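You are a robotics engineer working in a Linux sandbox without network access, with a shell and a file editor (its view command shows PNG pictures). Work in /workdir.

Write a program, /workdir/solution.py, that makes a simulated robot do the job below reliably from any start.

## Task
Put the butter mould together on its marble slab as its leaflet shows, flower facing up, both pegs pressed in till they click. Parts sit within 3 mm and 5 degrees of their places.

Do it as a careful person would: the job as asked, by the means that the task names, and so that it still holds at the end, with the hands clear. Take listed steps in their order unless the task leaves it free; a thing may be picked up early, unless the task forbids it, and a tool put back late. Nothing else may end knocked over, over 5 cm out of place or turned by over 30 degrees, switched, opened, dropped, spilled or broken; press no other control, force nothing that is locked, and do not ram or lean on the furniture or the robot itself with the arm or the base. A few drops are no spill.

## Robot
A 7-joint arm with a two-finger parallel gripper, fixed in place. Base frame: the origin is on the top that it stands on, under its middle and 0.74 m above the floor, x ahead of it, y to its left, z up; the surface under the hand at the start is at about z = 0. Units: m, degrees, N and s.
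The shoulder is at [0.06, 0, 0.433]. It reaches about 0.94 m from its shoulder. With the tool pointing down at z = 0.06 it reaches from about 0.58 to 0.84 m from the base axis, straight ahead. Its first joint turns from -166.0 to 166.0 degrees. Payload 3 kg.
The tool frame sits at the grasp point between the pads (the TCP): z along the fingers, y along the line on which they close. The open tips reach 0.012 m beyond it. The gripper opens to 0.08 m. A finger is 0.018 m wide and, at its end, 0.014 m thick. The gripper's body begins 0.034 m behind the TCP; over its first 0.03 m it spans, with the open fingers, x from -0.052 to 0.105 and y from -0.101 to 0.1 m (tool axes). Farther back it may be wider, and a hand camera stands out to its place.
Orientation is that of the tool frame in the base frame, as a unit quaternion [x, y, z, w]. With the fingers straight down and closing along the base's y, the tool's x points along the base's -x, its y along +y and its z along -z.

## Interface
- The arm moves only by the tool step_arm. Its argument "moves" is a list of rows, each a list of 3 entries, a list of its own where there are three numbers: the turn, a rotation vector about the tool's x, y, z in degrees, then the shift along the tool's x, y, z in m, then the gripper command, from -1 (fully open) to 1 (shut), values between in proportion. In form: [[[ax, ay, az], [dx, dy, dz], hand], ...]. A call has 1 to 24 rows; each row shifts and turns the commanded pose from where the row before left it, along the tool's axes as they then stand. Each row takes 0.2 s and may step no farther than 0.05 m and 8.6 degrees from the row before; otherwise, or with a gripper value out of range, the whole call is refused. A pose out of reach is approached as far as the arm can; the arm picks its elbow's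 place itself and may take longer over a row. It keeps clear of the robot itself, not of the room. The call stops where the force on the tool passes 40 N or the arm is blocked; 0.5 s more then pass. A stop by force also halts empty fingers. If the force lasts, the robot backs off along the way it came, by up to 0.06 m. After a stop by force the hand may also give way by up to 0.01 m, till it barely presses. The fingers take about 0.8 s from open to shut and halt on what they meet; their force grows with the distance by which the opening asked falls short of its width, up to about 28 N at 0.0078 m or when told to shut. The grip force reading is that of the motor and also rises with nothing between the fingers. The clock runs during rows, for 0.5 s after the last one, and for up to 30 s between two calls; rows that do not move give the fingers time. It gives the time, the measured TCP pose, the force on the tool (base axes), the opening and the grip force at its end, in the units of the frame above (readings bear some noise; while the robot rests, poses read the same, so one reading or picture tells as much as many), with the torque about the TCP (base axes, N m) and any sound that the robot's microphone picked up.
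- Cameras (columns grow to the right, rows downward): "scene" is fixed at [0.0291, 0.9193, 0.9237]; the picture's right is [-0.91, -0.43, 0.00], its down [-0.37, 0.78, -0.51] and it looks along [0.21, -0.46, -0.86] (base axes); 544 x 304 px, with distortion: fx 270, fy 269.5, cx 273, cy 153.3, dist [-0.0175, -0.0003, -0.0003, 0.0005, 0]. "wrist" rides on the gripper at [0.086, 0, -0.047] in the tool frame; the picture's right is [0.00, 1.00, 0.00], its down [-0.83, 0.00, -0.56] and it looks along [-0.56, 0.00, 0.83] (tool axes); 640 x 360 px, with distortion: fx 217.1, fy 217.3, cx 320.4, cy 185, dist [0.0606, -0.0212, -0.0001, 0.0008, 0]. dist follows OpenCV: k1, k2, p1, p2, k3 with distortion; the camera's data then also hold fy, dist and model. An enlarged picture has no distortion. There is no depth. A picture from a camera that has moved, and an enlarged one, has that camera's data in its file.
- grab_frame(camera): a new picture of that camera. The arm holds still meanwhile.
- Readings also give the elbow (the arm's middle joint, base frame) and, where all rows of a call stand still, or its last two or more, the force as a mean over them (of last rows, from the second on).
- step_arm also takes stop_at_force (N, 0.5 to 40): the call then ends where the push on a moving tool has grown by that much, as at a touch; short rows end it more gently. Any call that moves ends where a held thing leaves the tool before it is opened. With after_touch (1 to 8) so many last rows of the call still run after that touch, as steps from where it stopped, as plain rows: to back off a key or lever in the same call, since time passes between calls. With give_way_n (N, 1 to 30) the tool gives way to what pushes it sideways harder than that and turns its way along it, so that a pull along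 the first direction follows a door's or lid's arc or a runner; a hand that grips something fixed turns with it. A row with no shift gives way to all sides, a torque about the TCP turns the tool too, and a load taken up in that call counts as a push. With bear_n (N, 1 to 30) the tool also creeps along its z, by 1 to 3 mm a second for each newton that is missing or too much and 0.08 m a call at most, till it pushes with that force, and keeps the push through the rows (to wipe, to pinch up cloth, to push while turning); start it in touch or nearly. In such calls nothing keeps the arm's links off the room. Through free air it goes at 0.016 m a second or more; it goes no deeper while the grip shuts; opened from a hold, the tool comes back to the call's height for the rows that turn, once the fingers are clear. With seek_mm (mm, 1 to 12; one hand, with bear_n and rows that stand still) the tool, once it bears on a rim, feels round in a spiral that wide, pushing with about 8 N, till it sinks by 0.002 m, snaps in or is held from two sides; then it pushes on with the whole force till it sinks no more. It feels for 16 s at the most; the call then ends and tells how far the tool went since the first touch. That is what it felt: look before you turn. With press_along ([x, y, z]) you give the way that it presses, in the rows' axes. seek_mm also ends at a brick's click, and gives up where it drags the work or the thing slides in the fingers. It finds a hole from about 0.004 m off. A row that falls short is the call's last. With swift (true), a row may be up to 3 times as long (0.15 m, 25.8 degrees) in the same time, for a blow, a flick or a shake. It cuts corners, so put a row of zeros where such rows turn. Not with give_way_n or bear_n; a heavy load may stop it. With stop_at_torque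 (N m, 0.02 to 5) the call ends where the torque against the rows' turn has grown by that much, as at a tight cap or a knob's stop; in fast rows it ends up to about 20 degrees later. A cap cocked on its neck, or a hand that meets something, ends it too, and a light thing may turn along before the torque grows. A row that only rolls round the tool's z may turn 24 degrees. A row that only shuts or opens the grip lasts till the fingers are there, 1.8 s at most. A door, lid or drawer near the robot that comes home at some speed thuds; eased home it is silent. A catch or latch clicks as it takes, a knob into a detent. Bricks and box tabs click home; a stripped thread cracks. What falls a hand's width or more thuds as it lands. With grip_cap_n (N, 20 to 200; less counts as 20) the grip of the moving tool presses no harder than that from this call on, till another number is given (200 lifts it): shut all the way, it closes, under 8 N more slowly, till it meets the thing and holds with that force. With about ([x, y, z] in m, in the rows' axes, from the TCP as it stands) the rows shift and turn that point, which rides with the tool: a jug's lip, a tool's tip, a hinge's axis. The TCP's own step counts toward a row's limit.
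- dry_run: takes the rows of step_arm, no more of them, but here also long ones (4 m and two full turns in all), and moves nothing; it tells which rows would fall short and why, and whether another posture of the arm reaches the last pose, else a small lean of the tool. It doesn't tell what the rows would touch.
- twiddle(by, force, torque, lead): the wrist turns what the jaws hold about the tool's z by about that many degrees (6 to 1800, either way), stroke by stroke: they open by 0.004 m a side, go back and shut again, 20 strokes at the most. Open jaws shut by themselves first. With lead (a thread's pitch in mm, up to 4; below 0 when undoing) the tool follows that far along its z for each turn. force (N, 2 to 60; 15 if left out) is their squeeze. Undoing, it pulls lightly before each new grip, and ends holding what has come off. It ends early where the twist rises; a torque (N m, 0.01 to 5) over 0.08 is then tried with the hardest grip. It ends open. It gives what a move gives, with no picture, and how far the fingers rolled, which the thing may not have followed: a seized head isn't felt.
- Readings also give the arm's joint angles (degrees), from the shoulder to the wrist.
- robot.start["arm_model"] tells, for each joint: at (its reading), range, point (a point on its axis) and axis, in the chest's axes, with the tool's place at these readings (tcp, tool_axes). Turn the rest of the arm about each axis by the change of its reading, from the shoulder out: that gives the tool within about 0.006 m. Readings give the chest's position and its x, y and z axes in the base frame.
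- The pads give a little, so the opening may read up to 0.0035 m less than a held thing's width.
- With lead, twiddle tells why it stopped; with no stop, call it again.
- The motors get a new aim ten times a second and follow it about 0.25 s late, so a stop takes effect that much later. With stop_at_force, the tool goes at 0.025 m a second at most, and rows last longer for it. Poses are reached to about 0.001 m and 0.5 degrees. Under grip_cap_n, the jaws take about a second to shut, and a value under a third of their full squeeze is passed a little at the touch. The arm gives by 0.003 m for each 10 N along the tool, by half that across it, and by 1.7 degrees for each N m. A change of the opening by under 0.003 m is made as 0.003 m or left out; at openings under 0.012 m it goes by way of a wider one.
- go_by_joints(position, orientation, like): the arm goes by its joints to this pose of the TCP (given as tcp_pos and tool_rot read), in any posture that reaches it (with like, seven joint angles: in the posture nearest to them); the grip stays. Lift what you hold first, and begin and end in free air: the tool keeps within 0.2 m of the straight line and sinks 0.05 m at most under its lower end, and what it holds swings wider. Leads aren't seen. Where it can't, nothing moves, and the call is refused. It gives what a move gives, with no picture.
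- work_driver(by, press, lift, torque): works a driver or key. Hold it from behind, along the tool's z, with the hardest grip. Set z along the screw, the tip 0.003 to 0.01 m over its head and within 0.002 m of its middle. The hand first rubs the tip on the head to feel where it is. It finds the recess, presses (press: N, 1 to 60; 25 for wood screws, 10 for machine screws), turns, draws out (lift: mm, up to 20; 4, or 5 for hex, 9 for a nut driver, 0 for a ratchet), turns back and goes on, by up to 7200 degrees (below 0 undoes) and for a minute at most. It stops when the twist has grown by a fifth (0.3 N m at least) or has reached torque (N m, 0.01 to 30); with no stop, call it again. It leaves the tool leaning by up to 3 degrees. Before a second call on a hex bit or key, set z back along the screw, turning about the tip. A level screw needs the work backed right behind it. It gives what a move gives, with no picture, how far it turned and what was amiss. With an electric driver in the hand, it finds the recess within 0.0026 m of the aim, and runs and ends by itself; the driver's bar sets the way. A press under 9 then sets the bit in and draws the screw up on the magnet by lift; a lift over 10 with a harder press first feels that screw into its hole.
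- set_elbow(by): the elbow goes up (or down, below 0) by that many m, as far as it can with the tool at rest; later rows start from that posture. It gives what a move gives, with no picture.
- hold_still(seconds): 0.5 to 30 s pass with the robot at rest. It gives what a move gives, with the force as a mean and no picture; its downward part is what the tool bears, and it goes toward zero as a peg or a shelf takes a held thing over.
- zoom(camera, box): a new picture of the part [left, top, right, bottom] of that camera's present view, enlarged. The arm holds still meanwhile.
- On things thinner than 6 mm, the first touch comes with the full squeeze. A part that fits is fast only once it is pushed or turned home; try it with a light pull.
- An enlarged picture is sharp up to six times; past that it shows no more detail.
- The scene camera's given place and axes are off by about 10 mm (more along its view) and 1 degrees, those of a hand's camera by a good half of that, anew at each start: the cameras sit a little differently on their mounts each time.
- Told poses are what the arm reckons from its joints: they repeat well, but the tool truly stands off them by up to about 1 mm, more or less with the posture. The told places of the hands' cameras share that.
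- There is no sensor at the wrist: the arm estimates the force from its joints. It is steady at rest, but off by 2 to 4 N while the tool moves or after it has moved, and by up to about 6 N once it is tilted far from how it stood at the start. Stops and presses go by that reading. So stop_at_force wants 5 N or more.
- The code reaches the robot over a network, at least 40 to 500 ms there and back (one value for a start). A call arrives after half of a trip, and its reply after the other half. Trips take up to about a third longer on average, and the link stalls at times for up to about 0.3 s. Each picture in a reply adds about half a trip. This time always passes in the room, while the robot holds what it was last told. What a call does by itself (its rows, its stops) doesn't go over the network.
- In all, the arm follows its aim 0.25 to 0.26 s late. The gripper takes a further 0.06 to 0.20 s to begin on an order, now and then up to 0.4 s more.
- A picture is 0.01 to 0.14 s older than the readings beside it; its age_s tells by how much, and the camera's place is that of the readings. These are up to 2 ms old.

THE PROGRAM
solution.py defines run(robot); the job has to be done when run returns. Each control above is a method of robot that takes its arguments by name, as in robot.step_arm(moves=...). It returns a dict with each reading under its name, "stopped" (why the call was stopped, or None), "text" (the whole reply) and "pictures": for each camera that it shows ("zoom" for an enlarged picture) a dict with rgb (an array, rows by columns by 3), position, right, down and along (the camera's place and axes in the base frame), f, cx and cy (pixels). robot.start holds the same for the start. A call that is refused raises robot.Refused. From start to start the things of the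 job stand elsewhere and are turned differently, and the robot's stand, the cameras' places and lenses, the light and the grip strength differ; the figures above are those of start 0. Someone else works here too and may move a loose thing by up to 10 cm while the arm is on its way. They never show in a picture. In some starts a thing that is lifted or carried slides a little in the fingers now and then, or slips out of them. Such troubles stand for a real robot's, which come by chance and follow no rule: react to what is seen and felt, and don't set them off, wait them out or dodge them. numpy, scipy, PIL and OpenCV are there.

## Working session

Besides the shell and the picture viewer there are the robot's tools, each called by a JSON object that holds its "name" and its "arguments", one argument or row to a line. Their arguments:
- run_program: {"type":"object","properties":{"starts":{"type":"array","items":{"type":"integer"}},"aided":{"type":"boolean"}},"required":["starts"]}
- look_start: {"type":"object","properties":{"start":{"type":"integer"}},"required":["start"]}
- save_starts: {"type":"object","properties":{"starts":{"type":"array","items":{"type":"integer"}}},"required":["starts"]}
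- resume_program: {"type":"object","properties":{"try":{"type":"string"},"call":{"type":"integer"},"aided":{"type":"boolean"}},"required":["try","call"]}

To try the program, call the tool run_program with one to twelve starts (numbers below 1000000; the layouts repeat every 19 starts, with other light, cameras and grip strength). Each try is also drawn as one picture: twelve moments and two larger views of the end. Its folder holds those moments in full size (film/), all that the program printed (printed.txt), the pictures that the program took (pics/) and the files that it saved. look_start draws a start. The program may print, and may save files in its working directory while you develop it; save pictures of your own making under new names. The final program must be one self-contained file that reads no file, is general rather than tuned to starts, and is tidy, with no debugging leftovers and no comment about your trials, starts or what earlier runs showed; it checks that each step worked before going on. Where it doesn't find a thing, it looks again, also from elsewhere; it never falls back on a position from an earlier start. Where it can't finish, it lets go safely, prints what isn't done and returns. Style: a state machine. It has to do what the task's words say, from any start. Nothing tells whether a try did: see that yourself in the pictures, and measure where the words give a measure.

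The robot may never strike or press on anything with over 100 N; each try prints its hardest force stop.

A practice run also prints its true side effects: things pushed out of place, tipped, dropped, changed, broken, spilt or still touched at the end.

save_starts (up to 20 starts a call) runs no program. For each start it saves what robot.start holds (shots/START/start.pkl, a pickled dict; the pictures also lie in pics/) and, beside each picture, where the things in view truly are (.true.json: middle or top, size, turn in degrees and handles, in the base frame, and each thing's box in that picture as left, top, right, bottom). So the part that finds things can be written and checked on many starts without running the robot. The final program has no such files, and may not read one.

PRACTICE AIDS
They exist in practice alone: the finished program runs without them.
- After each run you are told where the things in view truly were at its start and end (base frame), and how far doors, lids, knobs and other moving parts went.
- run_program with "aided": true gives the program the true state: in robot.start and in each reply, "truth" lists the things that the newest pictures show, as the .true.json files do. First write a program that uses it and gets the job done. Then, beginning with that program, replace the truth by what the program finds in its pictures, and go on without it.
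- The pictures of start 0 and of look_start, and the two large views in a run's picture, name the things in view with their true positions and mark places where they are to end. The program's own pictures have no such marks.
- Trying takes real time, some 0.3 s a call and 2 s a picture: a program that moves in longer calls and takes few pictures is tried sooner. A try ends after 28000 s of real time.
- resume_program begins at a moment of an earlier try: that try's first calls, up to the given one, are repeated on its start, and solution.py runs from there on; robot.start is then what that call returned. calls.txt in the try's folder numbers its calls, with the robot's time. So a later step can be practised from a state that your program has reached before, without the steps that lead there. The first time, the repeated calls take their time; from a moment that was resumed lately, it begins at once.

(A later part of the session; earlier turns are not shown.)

```bash
cd /workdir; ls; wc -l src/*.py; cat src/a_base.py src/b_shapes.py
```

```text
bak
dev
mont.py
pics
runs
shots
show_true.py
solution.py
src
start0
  195 src/a_base.py
  251 src/b_shapes.py
  105 src/c_arm.py
  291 src/d_vision.py
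  118 src/d_vision_find.py
   88 src/e_route.py
  140 src/f_scene.py
  146 src/g_plan.py
 1334 total
"""Puts the butter mould together on its marble slab, in the order of its leaflet.

Lengths are in mm, angles in degrees, forces in N. A pose is a 4 x 4 matrix. A part's own frame has
its origin in the middle of its foot, x along its length and z up.
"""
import itertools
import math
from contextlib import suppress
from dataclasses import dataclass
from functools import cache, cached_property

import cv2
import numpy as np
from scipy.optimize import least_squares
from scipy.spatial import ConvexHull
from scipy.spatial.transform import Rotation

X, Y, Z = np.eye(3)


class Trouble(Exception):
    """A step did not work out; the text says how."""


class NoWay(Trouble):
    """The arm cannot get to a pose."""


class Slipped(Trouble):
    """The part has left the fingers."""


# ---------------------------------------------------------------------------------------- poses

def shift(x=0., y=0., z=0.):
    pose = np.eye(4)
    pose[:3, 3] = x, y, z
    return pose


def spin(vector):
    """The turn by a rotation vector in degrees."""
    pose = np.eye(4)
    pose[:3, :3] = cv2.Rodrigues(np.radians(np.asarray(vector, float)))[0]
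    return pose


def inverse(pose):
    back = np.eye(4)
    back[:3, :3] = pose[:3, :3].T
    back[:3, 3] = -pose[:3, 3] @ pose[:3, :3]
    return back


def carry(pose, points):
    return np.asarray(points, float) @ pose[:3, :3].T + pose[:3, 3]


def placed(pose, position):
    """The same orientation at another position."""
    pose = pose.copy()
    pose[:3, 3] = position
    return pose


def turn_of(pose):
    return Rotation.from_matrix(pose[:3, :3]).as_rotvec(degrees=True)


def apart(a, b):
    """The distance and the angle between two poses."""
    step = inverse(a) @ b
    return np.linalg.norm(step[:3, 3]), np.linalg.norm(turn_of(step))


def between(a, b, share):
    return placed(a @ spin(share * turn_of(inverse(a) @ b)), a[:3, 3] + share * (b[:3, 3] - a[:3, 3]))


def unit(vectors):
    vectors = np.asarray(vectors, float)
    return vectors / (np.linalg.norm(vectors, axis=-1, keepdims=True) + 1e-12)


def grid(*spans):
    return np.array(list(itertools.product(*spans)), float)


def wrapped(angle):
    return (angle + 180) % 360 - 180


def heading(vector):
    return math.degrees(math.atan2(vector[1], vector[0]))


def towards(angle):
    return np.array([math.cos(math.radians(angle)), math.sin(math.radians(angle)), 0.])


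def slant(direction):
    """The angle between a direction and straight up."""
    return math.degrees(math.acos(np.clip(direction[2], -1, 1)))


def swing(start, end):
    """The rotation vector of the shortest turn from one direction to another."""
    axis = np.cross(start, end)
    return unit(axis) * math.degrees(math.atan2(np.linalg.norm(axis), start @ end))


def hand_pose(position, yaw, pitch=0.):
    """Fingers down, camera on the side opposite to the yaw; a positive pitch raises the camera."""
    return shift(*position) @ spin(yaw * Z) @ spin((180 + pitch) * Y)


# ----------------------------------------------------------------------------------- kinematics

SHOULDER = np.array([60., 0., 433.])
UPPER_ARM = np.array([82.5, 0., 316.])
FOREARM = np.array([-82.5, 0., 384.])
FOREARM_KNOBS = np.array([(0., 0., 0.), (0., 80., 0.), (0., 60., -110.), (0., 0., -230.)])
WRIST_TO_TCP = np.array([-88., 0., 207.])
JOINT_LOW = np.array([-164., -99., -164., 30., -164., -33., -209.])
JOINT_HIGH = np.array([164., 99., 164., 174., 164., 179., 119.])


def azimuth(position):
    return heading(np.asarray(position)[:2] - SHOULDER[:2])


def turns(axis, angles):
    """A stack of rotation matrices about the y (1) or z (2) axis."""
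    c, s = np.cos(np.radians(angles)), np.sin(np.radians(angles))
    i, j = (axis + 1) % 3, (axis + 2) % 3
    stack = np.zeros(np.shape(angles) + (3, 3))
    stack[..., axis, axis] = 1
    stack[..., i, i], stack[..., i, j], stack[..., j, i], stack[..., j, j] = c, -s, s, c
    return stack


def link_frames(joints):
    """The poses of the forearm, the wrist and the tool for rows of joint angles."""
    def joint(number, axis):
        stack = np.tile(np.eye(4), (len(joints), 1, 1))
        stack[:, :3, :3] = turns(axis, joints[:, number])
        return stack

    upper = shift(*SHOULDER) @ joint(0, 2) @ joint(1, 1) @ joint(2, 2)
    forearm = upper @ shift(*UPPER_ARM) @ joint(3, 1) @ shift(*FOREARM) @ joint(4, 2)
    wrist = forearm @ joint(5, 1)
    return forearm, wrist, wrist @ shift(*WRIST_TO_TCP) @ joint(6, 2)


def postures(pose):
    """Sets of joint angles that reach a tool pose, and how awkward each is (under 1 is easy)."""
    q7, flipped = grid(np.arange(JOINT_LOW[6] + 3, JOINT_HIGH[6] - 2, 2.), (0, 1)).T
    wrist = pose[:3, :3] @ turns(2, -q7)
    span = pose[:3, 3] - wrist @ WRIST_TO_TCP - SHOULDER
    a, b = np.linalg.norm(UPPER_ARM), np.linalg.norm(FOREARM)
    bend = ((span ** 2).sum(1) - a * a - b * b) / (2 * a * b)
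    q4 = np.degrees(np.arccos(np.clip(bend, -1, 1)) + math.acos(UPPER_ARM @ FOREARM / (a * b)))
    from_forearm = turns(1, -q4) @ UPPER_ARM + FOREARM
    from_wrist = np.einsum('nji,nj->ni', wrist, span)
    sine = -from_wrist[:, 1] / from_forearm[:, 0]
    q5 = np.degrees(np.arcsin(np.clip(sine, -1, 1)))
    q5 = np.where(flipped, wrapped(180 - q5), q5)
    q6 = wrapped(np.degrees(np.arctan2(from_forearm[:, 0] * np.cos(np.radians(q5)), from_forearm[:, 2])
                            - np.arctan2(from_wrist[:, 0], from_wrist[:, 2])))
    forearm = wrist @ turns(1, -q6)
    upper = forearm @ turns(2, -q5) @ turns(1, -q4)
    side = np.sign(upper[:, 0, 2] * span[:, 0] + upper[:, 1, 2] * span[:, 1])
    q1 = np.degrees(np.arctan2(side * upper[:, 1, 2], side * upper[:, 0, 2]))
    q2 = side * np.degrees(np.arccos(np.clip(upper[:, 2, 2], -1, 1)))
    q3 = np.degrees(np.arctan2(side * upper[:, 2, 1], -side * upper[:, 2, 0]))
    joints = np.stack([q1, q2, q3, q4, q5, q6, q7], 1)
    room = np.minimum(joints - JOINT_LOW, JOINT_HIGH - joints) / [20, 20, 20, 10, 20, 15, 20]
    elbow_out = np.abs(((upper @ UPPER_ARM) * unit(np.cross(span, Z))).sum(1))
    cost = (2 * np.clip(1 - room, 0, None) ** 2).sum(1) + (elbow_out / 130) ** 2 + (q5 / 110) ** 2
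    from_column = np.linalg.norm((span[..., None] + forearm @ FOREARM_KNOBS.T)[:, :2], axis=1).min(1)
    cost += 2 * np.clip((150 - from_column) / 35, 0, None) ** 2
    good = (from_column > 120) & (np.abs(bend) < 1) & (np.abs(sine) < 1) & (room.min(1) > .15) & (elbow_out < 220)
    good &= (upper @ UPPER_ARM)[:, 2] > 0
    return joints[good], cost[good]


def posture(pose, near=None):
    """The easiest joint angles for a tool pose (None if out of reach) and their awkwardness."""
    joints, cost = postures(pose)
    if near is not None and len(joints):
        step = np.abs(joints - near)[:, 3:].max(1)
        joints, cost = joints[step < 45], cost[step < 45]
    if not len(joints):
        return None, np.inf
    return joints[cost.argmin()], cost.min()


# ---------------------------------------------------------------------------------------- boxes

@dataclass
class Boxes:
    """Boxes in space, each with a pose and three half sizes."""
    poses: np.ndarray
    halves: np.ndarray

    @staticmethod
    def around(corner_sets):
        low = np.array([corners.min(0) for corners in corner_sets])
        high = np.array([corners.max(0) for corners in corner_sets])
        return Boxes(np.array([shift(*middle) for middle in (low + high) / 2]), (high - low) / 2)

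    def __add__(self, other):
        return Boxes(np.concatenate([self.poses, other.poses]), np.concatenate([self.halves, other.halves]))

    def moved(self, pose):
        return Boxes(pose @ self.poses, self.halves)

    def planes(self):
        normals = np.concatenate([self.poses[:, :3, :3], -self.poses[:, :3, :3]], 2).transpose(0, 2, 1)
        depths = np.einsum('nkj,nj->nk', normals, self.poses[:, :3, 3]) + np.tile(self.halves, 2)
        return np.concatenate([normals, -depths[..., None]], 2)

    def clearance(self, carriers, others, limit=30.):
        """For each pose that carries these boxes, the gap to the other boxes, told up to a limit."""
        poses = carriers[:, None] @ self.poses
        extent = (np.abs(poses[..., :3, :3]) * self.halves[:, None]).sum(-1)
        other_extent = (np.abs(others.poses[:, :3, :3]) * others.halves[:, None]).sum(-1)
        near = np.ones(poses.shape[:2] + (len(others.poses),), bool)
        for axis in range(3):
            near &= (np.abs(poses[..., axis, 3, None] - others.poses[:, axis, 3])
                     < extent[..., axis, None] + other_extent[:, axis] + limit)
        carrier, own, other = np.nonzero(near)
        a, b = poses[carrier, own], others.poses[other]
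        turn = a[:, :3, :3].transpose(0, 2, 1) @ b[:, :3, :3]
        offset = np.einsum('nji,nj->ni', a[:, :3, :3], b[:, :3, 3] - a[:, :3, 3])
        edges = turn.transpose(0, 2, 1)
        axes = np.concatenate([np.broadcast_to(np.eye(3), edges.shape), edges]
                              + [unit(np.cross(axis, edges) + 1e-6) for axis in (X, Y, Z)], 1)
        gap = (np.abs(axes @ offset[..., None]) - np.abs(axes) @ self.halves[own, :, None]
               - np.abs(axes @ turn) @ others.halves[other, :, None])
        least = np.full(len(carriers), limit)
        np.minimum.at(least, carrier, gap[..., 0].max(1, initial=-np.inf))
        return least


def block(x, y, z, chamfer=0.):
    """The corners of a box with a chamfered top; x and y are half widths or spans."""
    x, y = (sorted(span) if np.ndim(span) else (-span, span) for span in (x, y))
    levels = (0, z[0]), (0, z[1] - chamfer), (chamfer, z[1])
    return np.array([(a, b, height) for inset, height in levels
                     for a in (x[0] + inset, x[1] - inset) for b in (y[0] + inset, y[1] - inset)], float)


def pillar(radius, z):
    """Boxes that together make an upright eight-sided prism."""
    plank = Boxes.around([block(radius, radius * math.tan(math.pi / 8), z)])
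    return sum((plank.moved(spin(angle * Z)) for angle in (45, 90, 135)), plank)


def lathe(*profile, x=0., y=0.):
    """The corners of a round, convex body with this profile of (radius, height)."""
    return np.array([radius * towards(angle) + (x, y, height)
                     for radius, height in profile for angle in range(9, 360, 18)])


def mirrored(*bodies, axis=X):
    return [corners * (1 - flip * axis) for corners in bodies for flip in (0, 2)]


# --------------------------------------------------------------------------------------- shapes

def spaced(points, count):
    """An even choice of at most so many points."""
    return points[np.random.default_rng(0).permutation(len(points))[:count]]


class Shape:
    """A kind of thing: convex bodies, the lines drawn on them, and how it may be taken and put."""

    def __init__(self, name, colour, bodies, drawing=(), symmetry=2, reversible=False, pinches=(), hover=0., drops=(0.,)):
        self.name, self.colour, self.pinches, self.hover, self.drops = name, colour, pinches, hover, drops
        self.round = symmetry > 2
        self.corners = np.concatenate(bodies)
        ends = [np.eye(4), shift(z=self.corners[:, 2].max()) @ spin(180 * X)][:1 + reversible]
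        self.symmetries = np.array([spin(360 / symmetry * i * Z) @ end for end in ends for i in range(symmetry)])
        self.boxes = Boxes.around(bodies)
        hulls = [ConvexHull(corners) for corners in bodies]
        self.planes = [np.unique(hull.equations.round(6), axis=0) for hull in hulls]
        self.size = np.ptp(self.corners, axis=0)
        self.volume = sum(hull.volume for hull in hulls)
        self.sample_volume()
        self.sample_edges(hulls, drawing)

    def depth(self, points):
        """How far points are outside the shape; inside it is below 0."""
        return np.min([(points @ planes[:, :3].T + planes[:, 3]).max(-1) for planes in self.planes], 0)

    def sample_volume(self):
        rind = max(4., self.size.max() / 25)
        low, high = self.corners.min(0) - 2.5 * rind, self.corners.max(0) + 2.5 * rind
        points = np.random.default_rng(0).uniform(low, high, (12000, 3))
        depth = self.depth(points)
        self.centre = (self.symmetries @ np.append(points[depth < 0].mean(0), 1)).mean(0)[:3]
        self.core = points[depth < -1][:100]
        self.rind = points[(depth > rind) & (depth < 2.5 * rind)]

    def sample_edges(self, hulls, drawing):
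        """Points along all edges. A sharp edge shows as a line, any other only as a silhouette."""
        lines = [(loop[i - 1], loop[i], Z, Z, (True, False, 0)) for loop in drawing for i in range(len(loop))]
        for hull in hulls:
            turned = len(hull.points) > 24
            for face, neighbours in enumerate(hull.neighbors):
                for other in neighbours[neighbours > face]:
                    normals = hull.equations[[face, other], :3]
                    fold = normals[0] @ normals[1]
                    if fold < .9999:
                        ends = hull.points[np.intersect1d(hull.simplices[face], hull.simplices[other])]
                        lines.append((*ends, *normals, (fold < .4 or not turned, True, turned)))
        start, end, first, second, kind = np.array(lines, float).transpose(1, 0, 2)
        self.pitch = max(.8, self.size.max() / 200)
        counts = np.maximum(1, np.linalg.norm(end - start, axis=1) / self.pitch).astype(int)
        line = np.repeat(np.arange(len(lines)), counts)
        share = np.concatenate([(np.arange(count) + .5) / count for count in counts])
        points = start[line] + share[:, None] * (end - start)[line]
        along, first, second = unit(end - start)[line], first[line], second[line]
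        sharp, folded, turned = kind[line].T > 0
        buried = sum(self.depth(points + .15 * (a * first + b * np.cross(along, first))) < 0
                     for a, b, _ in map(towards, np.arange(22.5, 360, 45)))
        keep = (buried < 8) & ~(sharp & folded & (np.abs(buried - 4) <= turned))
        self.points, self.along, self.sharp = points[keep], along[keep], sharp[keep]
        self.normals = np.stack([first, second], 1)[keep]
        self.rank = np.arange(keep.sum()) * .618034 % 1

    @cached_property
    def stances(self):
        """The poses in which it rests on a level top at the origin, the upright one first."""
        planes = np.unique(ConvexHull(self.corners).equations.round(5), axis=0)
        ups, poses = [], []
        for plane in planes[planes[:, 2].argsort()]:
            up = -plane[:3]
            pose = spin(swing(up, Z) if up[2] > -.999 else 180 * X)
            pose[:3, 3] = -(pose[:3, :3] @ self.centre) * (1, 1, 0) - plane[3] * Z
            under = carry(inverse(pose), [.4 * towards(angle) for angle in range(0, 360, 90)])
            alike = [abs(up[2] - other[2]) < .02 if self.round else (self.symmetries[:, :3, :3] @ up @ other).max() > .98
                     for other in ups]
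            if (under @ planes[:, :3].T + planes[:, 3]).max() < .02 and not any(alike):
                ups.append(up)
                poses.append(pose)
        return poses


@dataclass
class Pinch:
    """A way of taking a part: the line on which the jaws close, the width there, the places for the TCP."""
    axis: np.ndarray
    width: float
    places: np.ndarray


def disc(radius, x, y, z):
    return lathe((radius, z), x=x, y=y)


def all_round(width, heights):
    return [Pinch(towards(angle), width, carry(spin(angle * Z), grid([0], both_ways(0, 4.5, 8), heights)))
            for angle in range(0, 180, 30)]


def both_ways(*values):
    return sorted({sign * value for value in values for sign in (1, -1)})


SLAB = Shape(
    'slab', 'white',
    [block(110, 65, (0, 16)), block(54.4, 27.5, (16, 20)), *mirrored(block(110, (40.3, 65), (16, 24), 1), axis=Y),
     *mirrored(block((100.4, 110), 40.3, (16, 24), 1), block((54.4, 100.4), 27.5, (16, 24), 1))],
    mirrored(disc(4.4, 82, 0, 24)))
PRINT = Shape(
    'flower print', 'wood', [block(54, 27, (0, 14))],
    [disc(4.2, 0, 0, 14), *(disc(3.85, *11.1 * towards(angle)[:2], 14) for angle in range(0, 360, 45)),
     *(disc(3.6, x, y, 14) for x in both_ways(24.4, 32.9, 41.4) for y in (-5.75, 5.75)),
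     grid((-49.7, 49.7), (-22.7, 22.7), [14])[[0, 1, 3, 2]]],
    pinches=[Pinch(Y, 54, grid(both_ways(0, 15, 30, 40, 46), [0], (-3, 7, 14, 17.5, 19.5))),
             Pinch(Z, 14, grid(both_ways(0, 20, 42), both_ways(0, 15), [7]))],
    hover=20, drops=(0, 2))
LONG_BOARD = Shape(
    'long board', 'wood',
    [block(54.6, 6, (0, 78), 1),
     *mirrored(block((54.6, 65.4), (-2, 6), (0, 78)), block((65.4, 100), 6, (0, 68)),
               block((65.4, 72.6), 6, (68, 78), 1), block((91.4, 100), 6, (68, 78), 1))],
    symmetry=1,
    pinches=[Pinch(Y, 12, np.concatenate([grid(both_ways(0, 15, 30, 42), [0], (12, 66)),
                                          grid(both_ways(86), [0], (12, 39, 58))])),
             Pinch(Z, 78, grid(both_ways(0, 20, 40), both_ways(0, 8, 11), [39]))],
    hover=30)
SHORT_BOARD = Shape(
    'short board', 'wood', [block(31.5, 5, (0, 70), 1.2)], reversible=True,
    pinches=[Pinch(Y, 10, grid(both_ways(0, 10, 20), [0], (12, 35, 58, 64))),
             Pinch(X, 63, grid([0], both_ways(0, 9, 12), (12, 35, 58))),
             Pinch(Z, 70, grid(both_ways(0, 20), both_ways(0, 9, 12), [35]))],
    hover=80)
YOKE = Shape(
    'yoke', 'wood', [block(53.75, 9, (12, 28)), *mirrored(block((40.2, 53.75), 9, (0, 12)))],
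    [disc(4.5, 0, 0, 28)],
    pinches=[Pinch(Y, 18, grid(both_ways(0, 15, 30, 44), [0], (14, 22, 28, 31, 33))),
             Pinch(Z, 16, grid(both_ways(0, 24), both_ways(0, 5, 8), [20]))],
    hover=32, drops=(0, 3.5, 5.5))
PEG = Shape(
    'peg', 'wood',
    [lathe((2.5, 0), (4, 1.5), (4, 84)), lathe((9, 84), (9, 96)), lathe((9, 96), (10.5, 99), (10.5, 102.5), (8.5, 105))],
    symmetry=12, pinches=all_round(18, [89]), hover=94, drops=(9, 12, 16))
PLUNGER = Shape(
    'plunger', 'wood',
    [block(54, 27, (0, 14)), lathe((12, 14), (9, 27)), lathe((9, 27), (9, 56)),
     lathe((9, 56), (13, 65), (13, 89), (10, 92))],
    pinches=all_round(26, (76, 80)), hover=72)
TRAY = Shape('tray', 'blue', [block(115, 95, (0, 8), 1)])
RAILS = Shape('rails', 'blue', mirrored(block(100, (7, 11), (0, 10)), axis=Y))
HOLDER = Shape('peg holder', 'blue', [lathe((8.5, 0), (8.5, 25))])
LEAFLET = Shape('leaflet', 'white', [np.concatenate([grid((-210, 210), (-96, 96), [0]), grid((-210, 210), [0], [268])])])
LEAFLET.boxes = Boxes(np.array([shift(0, 48 * side, 132) @ spin(20 * side * X) for side in (1, -1)]),
                      np.array([(210, 3, 141)] * 2, float))

# The steps of the leaflet: the parts of each step and their places on the slab.
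STEPS = [
    (PRINT, [shift(0, 0, 20)]),
    (LONG_BOARD, [half @ shift(0, 33.9, 16) for half in SLAB.symmetries]),
    (SHORT_BOARD, [half @ shift(60, 0, 24) @ spin(90 * Z) for half in SLAB.symmetries]),
    (YOKE, [half @ shift(82, 0, 72) @ spin(90 * Z) for half in SLAB.symmetries]),
    (PEG, [half @ shift(82, 0, 16) for half in SLAB.symmetries]),
    (PLUNGER, [shift(0, 0, 34)]),
]


@dataclass(eq=False)
class Thing:
    shape: Shape
    pose: np.ndarray

    @property
    def centre(self):
        return carry(self.pose, self.shape.centre)

    @property
    def boxes(self):
        return self.shape.boxes.moved(self.pose)
```

```bash
cd /workdir; cat src/c_arm.py src/d_vision.py
```

```text
# ------------------------------------------------------------------------------------------ arm

CAMERA_IN_TOOL = shift(86, 0, -47.7) @ spin(-34.2 * Y) @ spin(90 * Z)
FULL_OPENING = 80.
PALM = Boxes.around([block(19, 101, (-62, -35)), block(25, 102, (-108, -62)), block(38, 98, (-150, -108)),
                     block(46, 46, (-165, -108)), block((-53, -26), 18, (-82, -42)),
                     block((72, 106), 16, (-74, -38)), block((26, 80), 8, (-102, -58))])
WRIST_BOXES = Boxes.around([block((-132, 48), 54, (-80, 50))])
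FOREARM_BOXES = Boxes.around([block(52, (40, 128), (-130, 52)), block(55, (-55, 95), (-260, -100))])
FIXED = (Boxes.around([block(1500, 1500, (-50, 0)), block((-200, 150), (-120, 220), (70, 100)),
                       block((-95, 60), 85, (100, 240)), block((-185, -115), (135, 205), (100, 1200))])
         + pillar(122, (0, 70)) + pillar(72, (100, 200)).moved(shift(60)) + pillar(57, (200, 490)).moved(shift(60)))


def fingers(opening):
    inner = opening / 2
    return Boxes.around(mirrored(block(9, (inner, inner + 14), (-8, 12)),
                                 block(10.5, (inner + 2, inner + 26), (-34, -8)), axis=Y))


def camera_pose(picture):
    pose = shift(*np.multiply(picture['position'], 1e3))
    pose[:3, :3] = Rotation.from_matrix(np.transpose([picture[axis] for axis in ('right', 'down', 'along')])).as_matrix()
    return pose


class Arm:
    """Moves the tool and keeps track of the pose that it was last told to take."""

    def __init__(self, robot):
        self.robot, self.offset, self.command, self.loaded = robot, np.zeros(3), -1., False
        self.read(robot.start)
        self.aim = self.pose

    def read(self, reading):
        self.pose = shift(*np.multiply(reading['tcp_pos'], 1e3) + self.offset)
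        self.pose[:3, :3] = Rotation.from_quat(reading['tool_rot']).as_matrix()
        self.joints = np.array(reading['joint angles'], float)
        self.opening = reading['gripper_width'] * 1e3
        self.force = np.array(reading.get('mean force') or reading['force'], float)
        self.heard = str(reading.get('heard') or '')
        self.stopped = reading['stopped'] or next((key for key in reading if 'out of reach' in key), '')
        if self.stopped:
            self.aim = self.pose
        if self.loaded and ('left the tool' in self.stopped or self.opening < 5):
            self.loaded = False
            raise Slipped('the part slipped out of the fingers')

    def tie(self, tool):
        """Takes the pose that a picture tells for the tool as the frame of all readings."""
        change = tool[:3, 3] - self.pose[:3, 3]
        self.offset = self.offset + change
        self.pose, self.aim = shift(*change) @ self.pose, shift(*change) @ self.aim

    def rows(self, poses, pace, turn):
        rows, here = [], self.aim
        for goal in poses:
            start, (far, angle) = here, apart(here, goal)
            count = max(1, math.ceil(far / pace), math.ceil(angle / turn))
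            for i in range(count):
                there = between(start, goal, (i + 1) / count)
                step = inverse(here) @ there
                rows.append([turn_of(step).tolist(), (step[:3, 3] / 1e3).tolist(), self.command])
                here = there
        return rows

    def follow(self, poses, pace=45., **options):
        """Goes through these poses in straight lines; tells whether it got to the last."""
        rows = self.rows(poses, pace, 8.4)
        for first in range(0, len(rows), 24):
            self.read(self.robot.step_arm(moves=rows[first:first + 24], **options))
            if self.stopped:
                return False
        self.aim = poses[-1]
        if not options:
            self.aim = between(self.aim, self.pose, .3)
        return True

    def feel_to(self, pose, force, pace=3.):
        """Goes slowly to a pose, allowing for the arm's sag, unless it meets this force; tells how far short it ends."""
        self.follow([pose @ inverse(self.pose) @ self.aim], pace, stop_at_force=force)
        return np.linalg.norm(pose[:3, 3] - self.pose[:3, 3])

    def reaches(self, poses):
        """Whether the robot itself finds this way clear and in reach."""
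        stride = math.ceil(len(poses) / 24)
        return 'fall short' not in self.robot.dry_run(moves=self.rows(poses[::-stride][::-1], 4000, 360))['text']

    def take_posture(self, joints):
        pose = self.aim
        try:
            self.read(self.robot.go_by_joints(
                position=((pose[:3, 3] - self.offset) / 1e3).tolist(),
                orientation=Rotation.from_matrix(pose[:3, :3]).as_quat().tolist(), like=joints.tolist()))
        except self.robot.Refused:
            pass

    def set_jaws(self, opening):
        self.command = float(np.clip(1 - 2 * opening / FULL_OPENING, -1, 1))
        self.read(self.robot.step_arm(moves=[[[0, 0, 0], [0, 0, 0], self.command]]))

    def rest(self):
        self.read(self.robot.hold_still(seconds=.5))


# ------------------------------------------------------------------------------------- pictures

def ramp(values, low, high):
    return np.clip((values - low) / (high - low), 0, 1)


def sampled(image, pixels, method=cv2.INTER_LINEAR):
    """The values of an image at an array of pixel positions."""
    flat = pixels.reshape(-1, 2).astype(np.float32)
    rows = np.concatenate([flat, np.zeros((-len(flat) % 1000 or 1000, 2), np.float32)]).reshape(-1, 1000, 2)
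    values = cv2.remap(image, rows, None, method, borderMode=cv2.BORDER_REPLICATE)
    return values.reshape(-1, *image.shape[2:])[:len(flat)].reshape(pixels.shape[:-1] + image.shape[2:])


def hidden(points, lens, bodies):
    """Which points are hidden from the lens by convex bodies, given as stacks of planes."""
    covered = np.zeros(len(points), bool)
    for planes in bodies:
        at_point = np.moveaxis(planes[..., :3] @ points.T, -1, 0) + planes[..., 3] + .08
        at_lens = planes[..., :3] @ lens + planes[..., 3] + .08
        crossing = at_point / np.where(at_point == at_lens, 1e-9, at_point - at_lens)
        enters = np.where(at_point > 0, np.where(at_lens < 0, crossing, 1), 0).max(-1)
        leaves = np.where(at_lens > 0, np.where(at_point < 0, crossing, 0), 1).min(-1)
        covered |= (enters < leaves).any(1)
    return covered


HUES = {'wood': (-58, 50), 'green': (-148, 28), 'blue': (122, 38)}


class Eye:
    """What is learnt about the hand's camera: where it truly sits in its told frame, and its colour cast."""

    def __init__(self):
        self.mount, self.cast = np.eye(4), np.zeros(3, np.float32)

    def calibrate(self, slab, views, others, reaches):
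        """Fits the mount together with the slab's pose, and takes the marble as white; tells how well it fits."""
        fit = refine([slab], views, others, shift(*slab.centre), np.array([6, 6, .4, .05, .05, 3]), reaches=reaches, calibrate=True)
        slab.pose, self.mount = fit.motion @ slab.pose, self.mount @ fit.mount
        rim = carry(slab.pose, grid(np.linspace(-100, 100, 30), both_ways(48, 58), [24]))
        colours = np.concatenate([sampled(view.image, view.project(rim))[view.shows(view.project(rim))] for view in views])
        light = np.log(colours[colours.max(1) <= max(240, np.quantile(colours.max(1), .1))] + 6)
        self.cast = np.median(light - light[:, 1:2], 0).astype(np.float32)
        return fit.support


class View:
    """A picture of the hand's camera."""

    def __init__(self, picture, opening, eye):
        self.image = cv2.GaussianBlur(picture['rgb'].astype(np.float32), (0, 0), .7)
        self.told, self.eye = camera_pose(picture), eye
        self.tool = self.told @ inverse(CAMERA_IN_TOOL)
        self.focal = np.array([picture['f'], picture.get('fy', picture['f'])])
        self.middle = np.array([picture['cx'], picture['cy']])
        self.distortion = picture.get('dist', np.zeros(5))
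        self.size = np.array(self.image.shape[1::-1])
        self.fingers = fingers(opening).moved(self.tool)
        self.fingers.halves[:, 0] += 1.5
        self.spreads = {}

    @property
    def camera(self):
        return self.told @ self.eye.mount

    def project(self, points):
        """The pixel positions of points; those outside the field of view land far off the picture."""
        local = carry(inverse(self.camera), points)
        x, y = np.moveaxis(local[..., :2] / np.maximum(local[..., 2:], 1e-3), -1, 0)
        k1, k2, p1, p2, k3 = self.distortion
        r = np.minimum(x * x + y * y, 3.3)
        radial = 1 + r * (k1 + r * (k2 + r * k3))
        bent = np.stack([x * radial + 2 * p1 * x * y + p2 * (r + 2 * x * x),
                         y * radial + 2 * p2 * x * y + p1 * (r + 2 * y * y)], -1)
        return np.where(r[..., None] < 3.3, self.focal * bent + self.middle, -1e4)

    def shows(self, pixels, border=3):
        return ((pixels >= border) & (pixels < self.size - 1 - border)).all(-1)

    def box_round(self, points, tool):
        """The part of such a picture that would show these points with the tool at another pose."""
        pixels = np.clip(self.project(carry(self.tool @ inverse(tool), points)), 0, self.size)
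        half = self.size / 2 * np.clip((np.ptp(pixels, axis=0) / self.size).max() + .04, 1 / 6, 1)
        middle = np.clip((pixels.min(0) + pixels.max(0)) / 2, half, self.size - half)
        return [int(edge) for edge in (*(middle - half), *(middle + half))]

    def sharpness(self, point):
        """Pixels for each mm at a point."""
        return self.focal[0] / np.linalg.norm(point - self.camera[:3, 3])

    def colour(self, kind):
        """How well each pixel fits a kind of surface, from 0 to 1, and how far that can be trusted."""
        light = np.log(self.image + 6) - self.eye.cast
        red, blue = light[..., 0] - light[..., 1], light[..., 2] - light[..., 1]
        chroma, hue = np.hypot(red, blue), np.degrees(np.arctan2(blue, red))
        fits = {name: ramp(chroma, .06, .13) * ramp(np.abs(wrapped(hue - middle)), width + 6, width - 6)
                for name, (middle, width) in HUES.items()}
        fits['white'] = ramp(chroma, .22, .15) * ramp(light[..., 1], 3.4, 3.8)
        glare = ramp(chroma, .14, .08) * ramp(self.image.max(2), 190, 220)
        masked = np.maximum(glare, fits['wood'] * (kind in ('white', 'blue')))
        return fits[kind], self.unblocked * (1 - .9 * masked * (1 - fits[kind]))

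    @cached_property
    def unblocked(self):
        """Which pixels are free of the fingers."""
        free = np.ones(self.image.shape[:2], np.float32)
        for pose, half in zip(self.fingers.poses, self.fingers.halves):
            pixels = self.project(carry(pose, (half + 1) * grid(*[np.linspace(-1, 1, 5)] * 3)))
            pixels = pixels[pixels[:, 0] > -1e4].astype(np.int32)
            if len(pixels):
                cv2.fillConvexPoly(free, cv2.convexHull(pixels), 0)
        return free

    @cached_property
    def gradients(self):
        scale = 1 / 8 / (self.image.mean(2, keepdims=True) + 25)
        return np.concatenate([cv2.Sobel(self.image, -1, *order) * scale for order in ((1, 0), (0, 1))], 2)

    def spread_edges(self, radius):
        """Maps of how near an edge is, for eight directions."""
        radius = min((1, 2, 3, 5, 8), key=lambda step: abs(step - radius))
        if radius not in self.spreads:
            maps = []
            for x, y, _ in map(towards, np.arange(8) * 22.5):
                across, along = (np.linalg.norm(a * self.gradients[..., :3] + b * self.gradients[..., 3:], axis=2)
                                 for a, b in ((x, y), (-y, x)))
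                strength = np.maximum(0, across - 2 * along - .008)
                strength = cv2.dilate(strength / (strength + .03), np.ones((radius | 1,) * 2))
                maps.append(cv2.GaussianBlur(strength, (0, 0), .6 * radius))
            self.spreads[radius] = (255 * np.array(maps)).astype(np.uint8)
        return self.spreads[radius]

    def outline(self, things, others, spacing):
        """Points on the edges of these things that the picture shows, and the edges' normals in it."""
        lens, points, normals = self.camera[:3, 3], [], []
        for thing in things:
            shape, own_lens = thing.shape, carry(inverse(thing.pose), lens)
            facing = np.einsum('nkj,nj->nk', shape.normals, unit(own_lens - shape.points))
            index = np.flatnonzero(np.where(shape.sharp, facing.max(1) > .03, facing.prod(1) < 0))
            here = carry(thing.pose, shape.points[index])
            pixels = self.project(here)
            step = self.project(here + shape.pitch * shape.along[index] @ thing.pose[:3, :3].T) - pixels
            keep = np.flatnonzero(self.shows(pixels, 5) & (shape.rank[index] * spacing < np.linalg.norm(step, axis=1)))
            keep = keep[~hidden(shape.points[index[keep]], own_lens, (planes[None] for planes in shape.planes))]
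            blockers = sum((other.boxes for other in (*things, *others) if other is not thing), self.fingers)
            keep = keep[~hidden(here[keep], lens, [blockers.planes()])]
            points.append(here[keep])
            normals.append(unit(step[keep, ::-1] * (-1, 1)))
        return np.concatenate(points), np.concatenate(normals)

    def nearest_edges(self, pixels, normals, reach):
        """How far along its normal each pixel is from a fitting edge, and that edge's contrast."""
        steps = np.arange(-math.ceil(reach) - 1, math.ceil(reach) + 1.1, .5)
        tangents = normals[:, ::-1] * (-1, 1)
        places = (pixels[:, None, None] + steps[:, None, None] * normals[:, None, None]
                  + np.array([-2., 0, 2])[:, None] * tangents[:, None, None])
        profiles = sampled(self.image, places, cv2.INTER_CUBIC).mean(2)
        contrast = np.linalg.norm(profiles[:, 3:-1] - profiles[:, 1:-3], axis=2) / (profiles[:, 2:-2].mean(2) + 25)
        light = np.maximum(profiles, 0) ** 1.5
        slope = np.linalg.norm(light[:, 2:] - light[:, :-2], axis=2)
        before, at, after, steps = slope[:, :-2], slope[:, 1:-1], slope[:, 2:], steps[2:-2]
        merit = (at > before) * (at >= after) * (contrast > .012) * np.sqrt(contrast) * np.exp(-1.4 * (steps / reach) ** 2)
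        best = np.arange(len(pixels)), merit.argmax(1)
        nudge = .25 * (before - after)[best] / np.minimum((before - 2 * at + after)[best], -1e-9)
        found = merit[best] > 0
        return np.where(found, steps[best[1]] + nudge, 0), found * contrast[best]


# ------------------------------------------------------------------------------ fitting of poses

def twisted(twists):
    """The poses for rows of a shift and a rotation vector."""
    poses = np.tile(np.eye(4), np.shape(twists)[:-1] + (1, 1))
    poses[..., :3, :3] = Rotation.from_rotvec(twists[..., 3:], degrees=True).as_matrix()
    poses[..., :3, 3] = twists[..., :3]
    return poses


def twist_slopes(frame, points, slopes):
    """How a twist in a frame changes values that grow by these slopes as the points move."""
    local = slopes @ frame[:3, :3]
    return np.hstack([local, np.radians(np.cross(carry(inverse(frame), points), local))])


@dataclass
class Fit:
    """The motion that makes things fit the pictures, and how well they then fit."""
    motion: np.ndarray
    support: float
    evidence: float
    doubt: np.ndarray
    mount: np.ndarray


MOUNT_DOUBT = np.array([8, 8, 12, 1, 1, 1.])
VIEW_DOUBT = np.array([.4, .4, .4, .06, .06, .06])


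def refine(things, views, others, frame, doubt, motion=np.eye(4), reaches=(4, 2.5, 1.5), calibrate=False):
    """Draws the edges of things, as one rigid body, onto the edges in the pictures.

    The unknowns are twists: one of the things in the given frame, one of the camera on its mount
    and a small one for the told place of each picture.
    """
    start = inverse(frame) @ motion @ frame
    state = np.concatenate([start[:3, 3], turn_of(start), np.zeros(6 + 6 * len(views))])
    one_place = all(apart(view.told, views[0].told)[0] < 1 for view in views)
    prior = (np.concatenate([doubt, MOUNT_DOUBT * calibrate, *[VIEW_DOUBT * (not one_place)] * len(views)]) + 1e-3) ** -2
    for reach in reaches:
        motion = frame @ twisted(state[:6]) @ inverse(frame)
        moved = [Thing(thing.shape, motion @ thing.pose) for thing in things]
        slopes, misses, contrasts = [], [], []
        for i, view in enumerate(views):
            own = slice(12 + 6 * i, 18 + 6 * i)
            points, normals = view.outline(moved, others, 5)
            seen = carry(view.camera @ inverse(twisted(state[6:12] + state[own])) @ inverse(view.camera), points)
            pixels = view.project(seen)
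            miss, contrast = view.nearest_edges(pixels, normals, reach)
            slope = np.stack([((view.project(seen + .01 * axis) - pixels) * normals).sum(1) for axis in (X, Y, Z)], 1) * 100
            rows = np.zeros((len(points), len(state)))
            rows[:, :6] = twist_slopes(placed(frame, (motion @ frame)[:3, 3]), points, slope)
            rows[:, 6:12] = rows[:, own] = -twist_slopes(view.camera, points, slope)
            slopes.append(rows), misses.append(miss), contrasts.append(contrast)
        slopes, misses, contrasts = map(np.concatenate, (slopes, misses, contrasts))
        step = np.zeros(len(state))
        for width in np.geomspace(.6 * reach, max(.5, .25 * reach), 5):
            weights = np.sqrt(ramp(contrasts, 0, .08)) / (1 + ((slopes @ step - misses) / width) ** 2) ** 2 / 1.5
            normal = slopes.T @ (slopes * weights[:, None]) + np.diag(prior)
            step = np.linalg.solve(normal, slopes.T @ (weights * misses) - prior * state)
        state += step
    hits = ramp(contrasts, .012, .03) * ramp(np.abs(slopes @ step - misses), 1.2, .6)
    return Fit(frame @ twisted(state[:6]) @ inverse(frame), hits.sum() / (len(hits) + 5), (hits - .45).sum(),
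               np.sqrt(np.diag(np.linalg.inv(normal))[:6]), twisted(state[6:12]))


def search(things, views, others, frame, doubt, count=3):
    """The most promising motions of things within twice the doubt about their pose."""
    centre = things[0].centre
    lever = np.array([1, 1, 1, *[math.radians(things[0].shape.size.max() / 3)] * 3])
    outlines = []
    for view in views:
        points, normals = view.outline(things, others, 4)
        choice = spaced(np.arange(len(points)), 360 // len(views))
        directions = np.round(np.degrees(np.arctan2(*normals[choice].T[::-1])) / 22.5).astype(int) % 8
        outlines.append((view, points[choice], directions))
    random = np.random.default_rng(0)
    twists, spread = np.zeros((1, 6)), 2 * doubt
    for number in (1500, 100, 40):
        twists = (twists[:, None] + random.uniform(-1, 1, (number, 6)) * spread * (np.arange(number) > 0)[:, None]).reshape(-1, 6)
        grain = np.sort(spread * lever)[-3:].mean() * 1.6 / number ** (1 / 3)
        motions = frame @ twisted(twists) @ inverse(frame)
        scores = -.003 * ((twists / doubt) ** 2).sum(1)
        for view, points, directions in outlines:
            pixels = view.project(points @ motions[:, :3, :3].transpose(0, 2, 1) + motions[:, None, :3, 3])
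            columns, rows = np.moveaxis(np.clip(pixels.round(), 0, view.size - 1).astype(int), -1, 0)
            near = view.spread_edges(grain * view.sharpness(centre))[directions, rows, columns] * view.shows(pixels)
            scores += near.sum(1) / 255 / max(30, sum(len(outline[1]) for outline in outlines))
        best = []
        while len(best) < 8 and scores.max() > -1:
            best.append(twists[scores.argmax()])
            scores[np.linalg.norm((twists - best[-1]) * lever, axis=1) < max(2., 1.5 * grain)] = -1
        twists, spread = np.array(best), spread / 3.5
    return frame @ twisted(twists[:count]) @ inverse(frame)


def locate(things, views, others, frame, doubt):
    """The best fit of things whose pose is known only roughly."""
    starts = [np.eye(4), *search(things, views, others, frame, doubt)]
    return max((refine(things, views, others, frame, doubt, start) for start in starts), key=lambda fit: fit.evidence)


def first_mount(slab, views, others):
    """A first estimate of the camera's mount and the slab's pose, from the slab's place in each picture alone."""
    frame, doubt = shift(*slab.centre), np.array([12, 12, 7, .6, .6, 3])
    fits = [locate([slab], [view], others, frame, doubt) for view in views]
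    marks = carry(slab.pose, grid((-100, 100), (-60, 60), [24]))
    seen = [carry(inverse(view.camera) @ fit.motion, marks) for view, fit in zip(views, fits)]

    def motion(state):
        return frame @ shift(*state[:2], -slab.pose[2, 3]) @ spin(state[2] * Z) @ inverse(frame)

    def misses(state):
        return np.concatenate([state[3:] / MOUNT_DOUBT] + [
            fit.support ** 2 * (carry(view.camera @ twisted(state[3:]), own) - carry(motion(state), marks)).ravel()
            for view, fit, own in zip(views, fits, seen)])

    state = least_squares(misses, np.zeros(9), loss='soft_l1').x
    return twisted(state[3:]), motion(state) @ slab.pose
```

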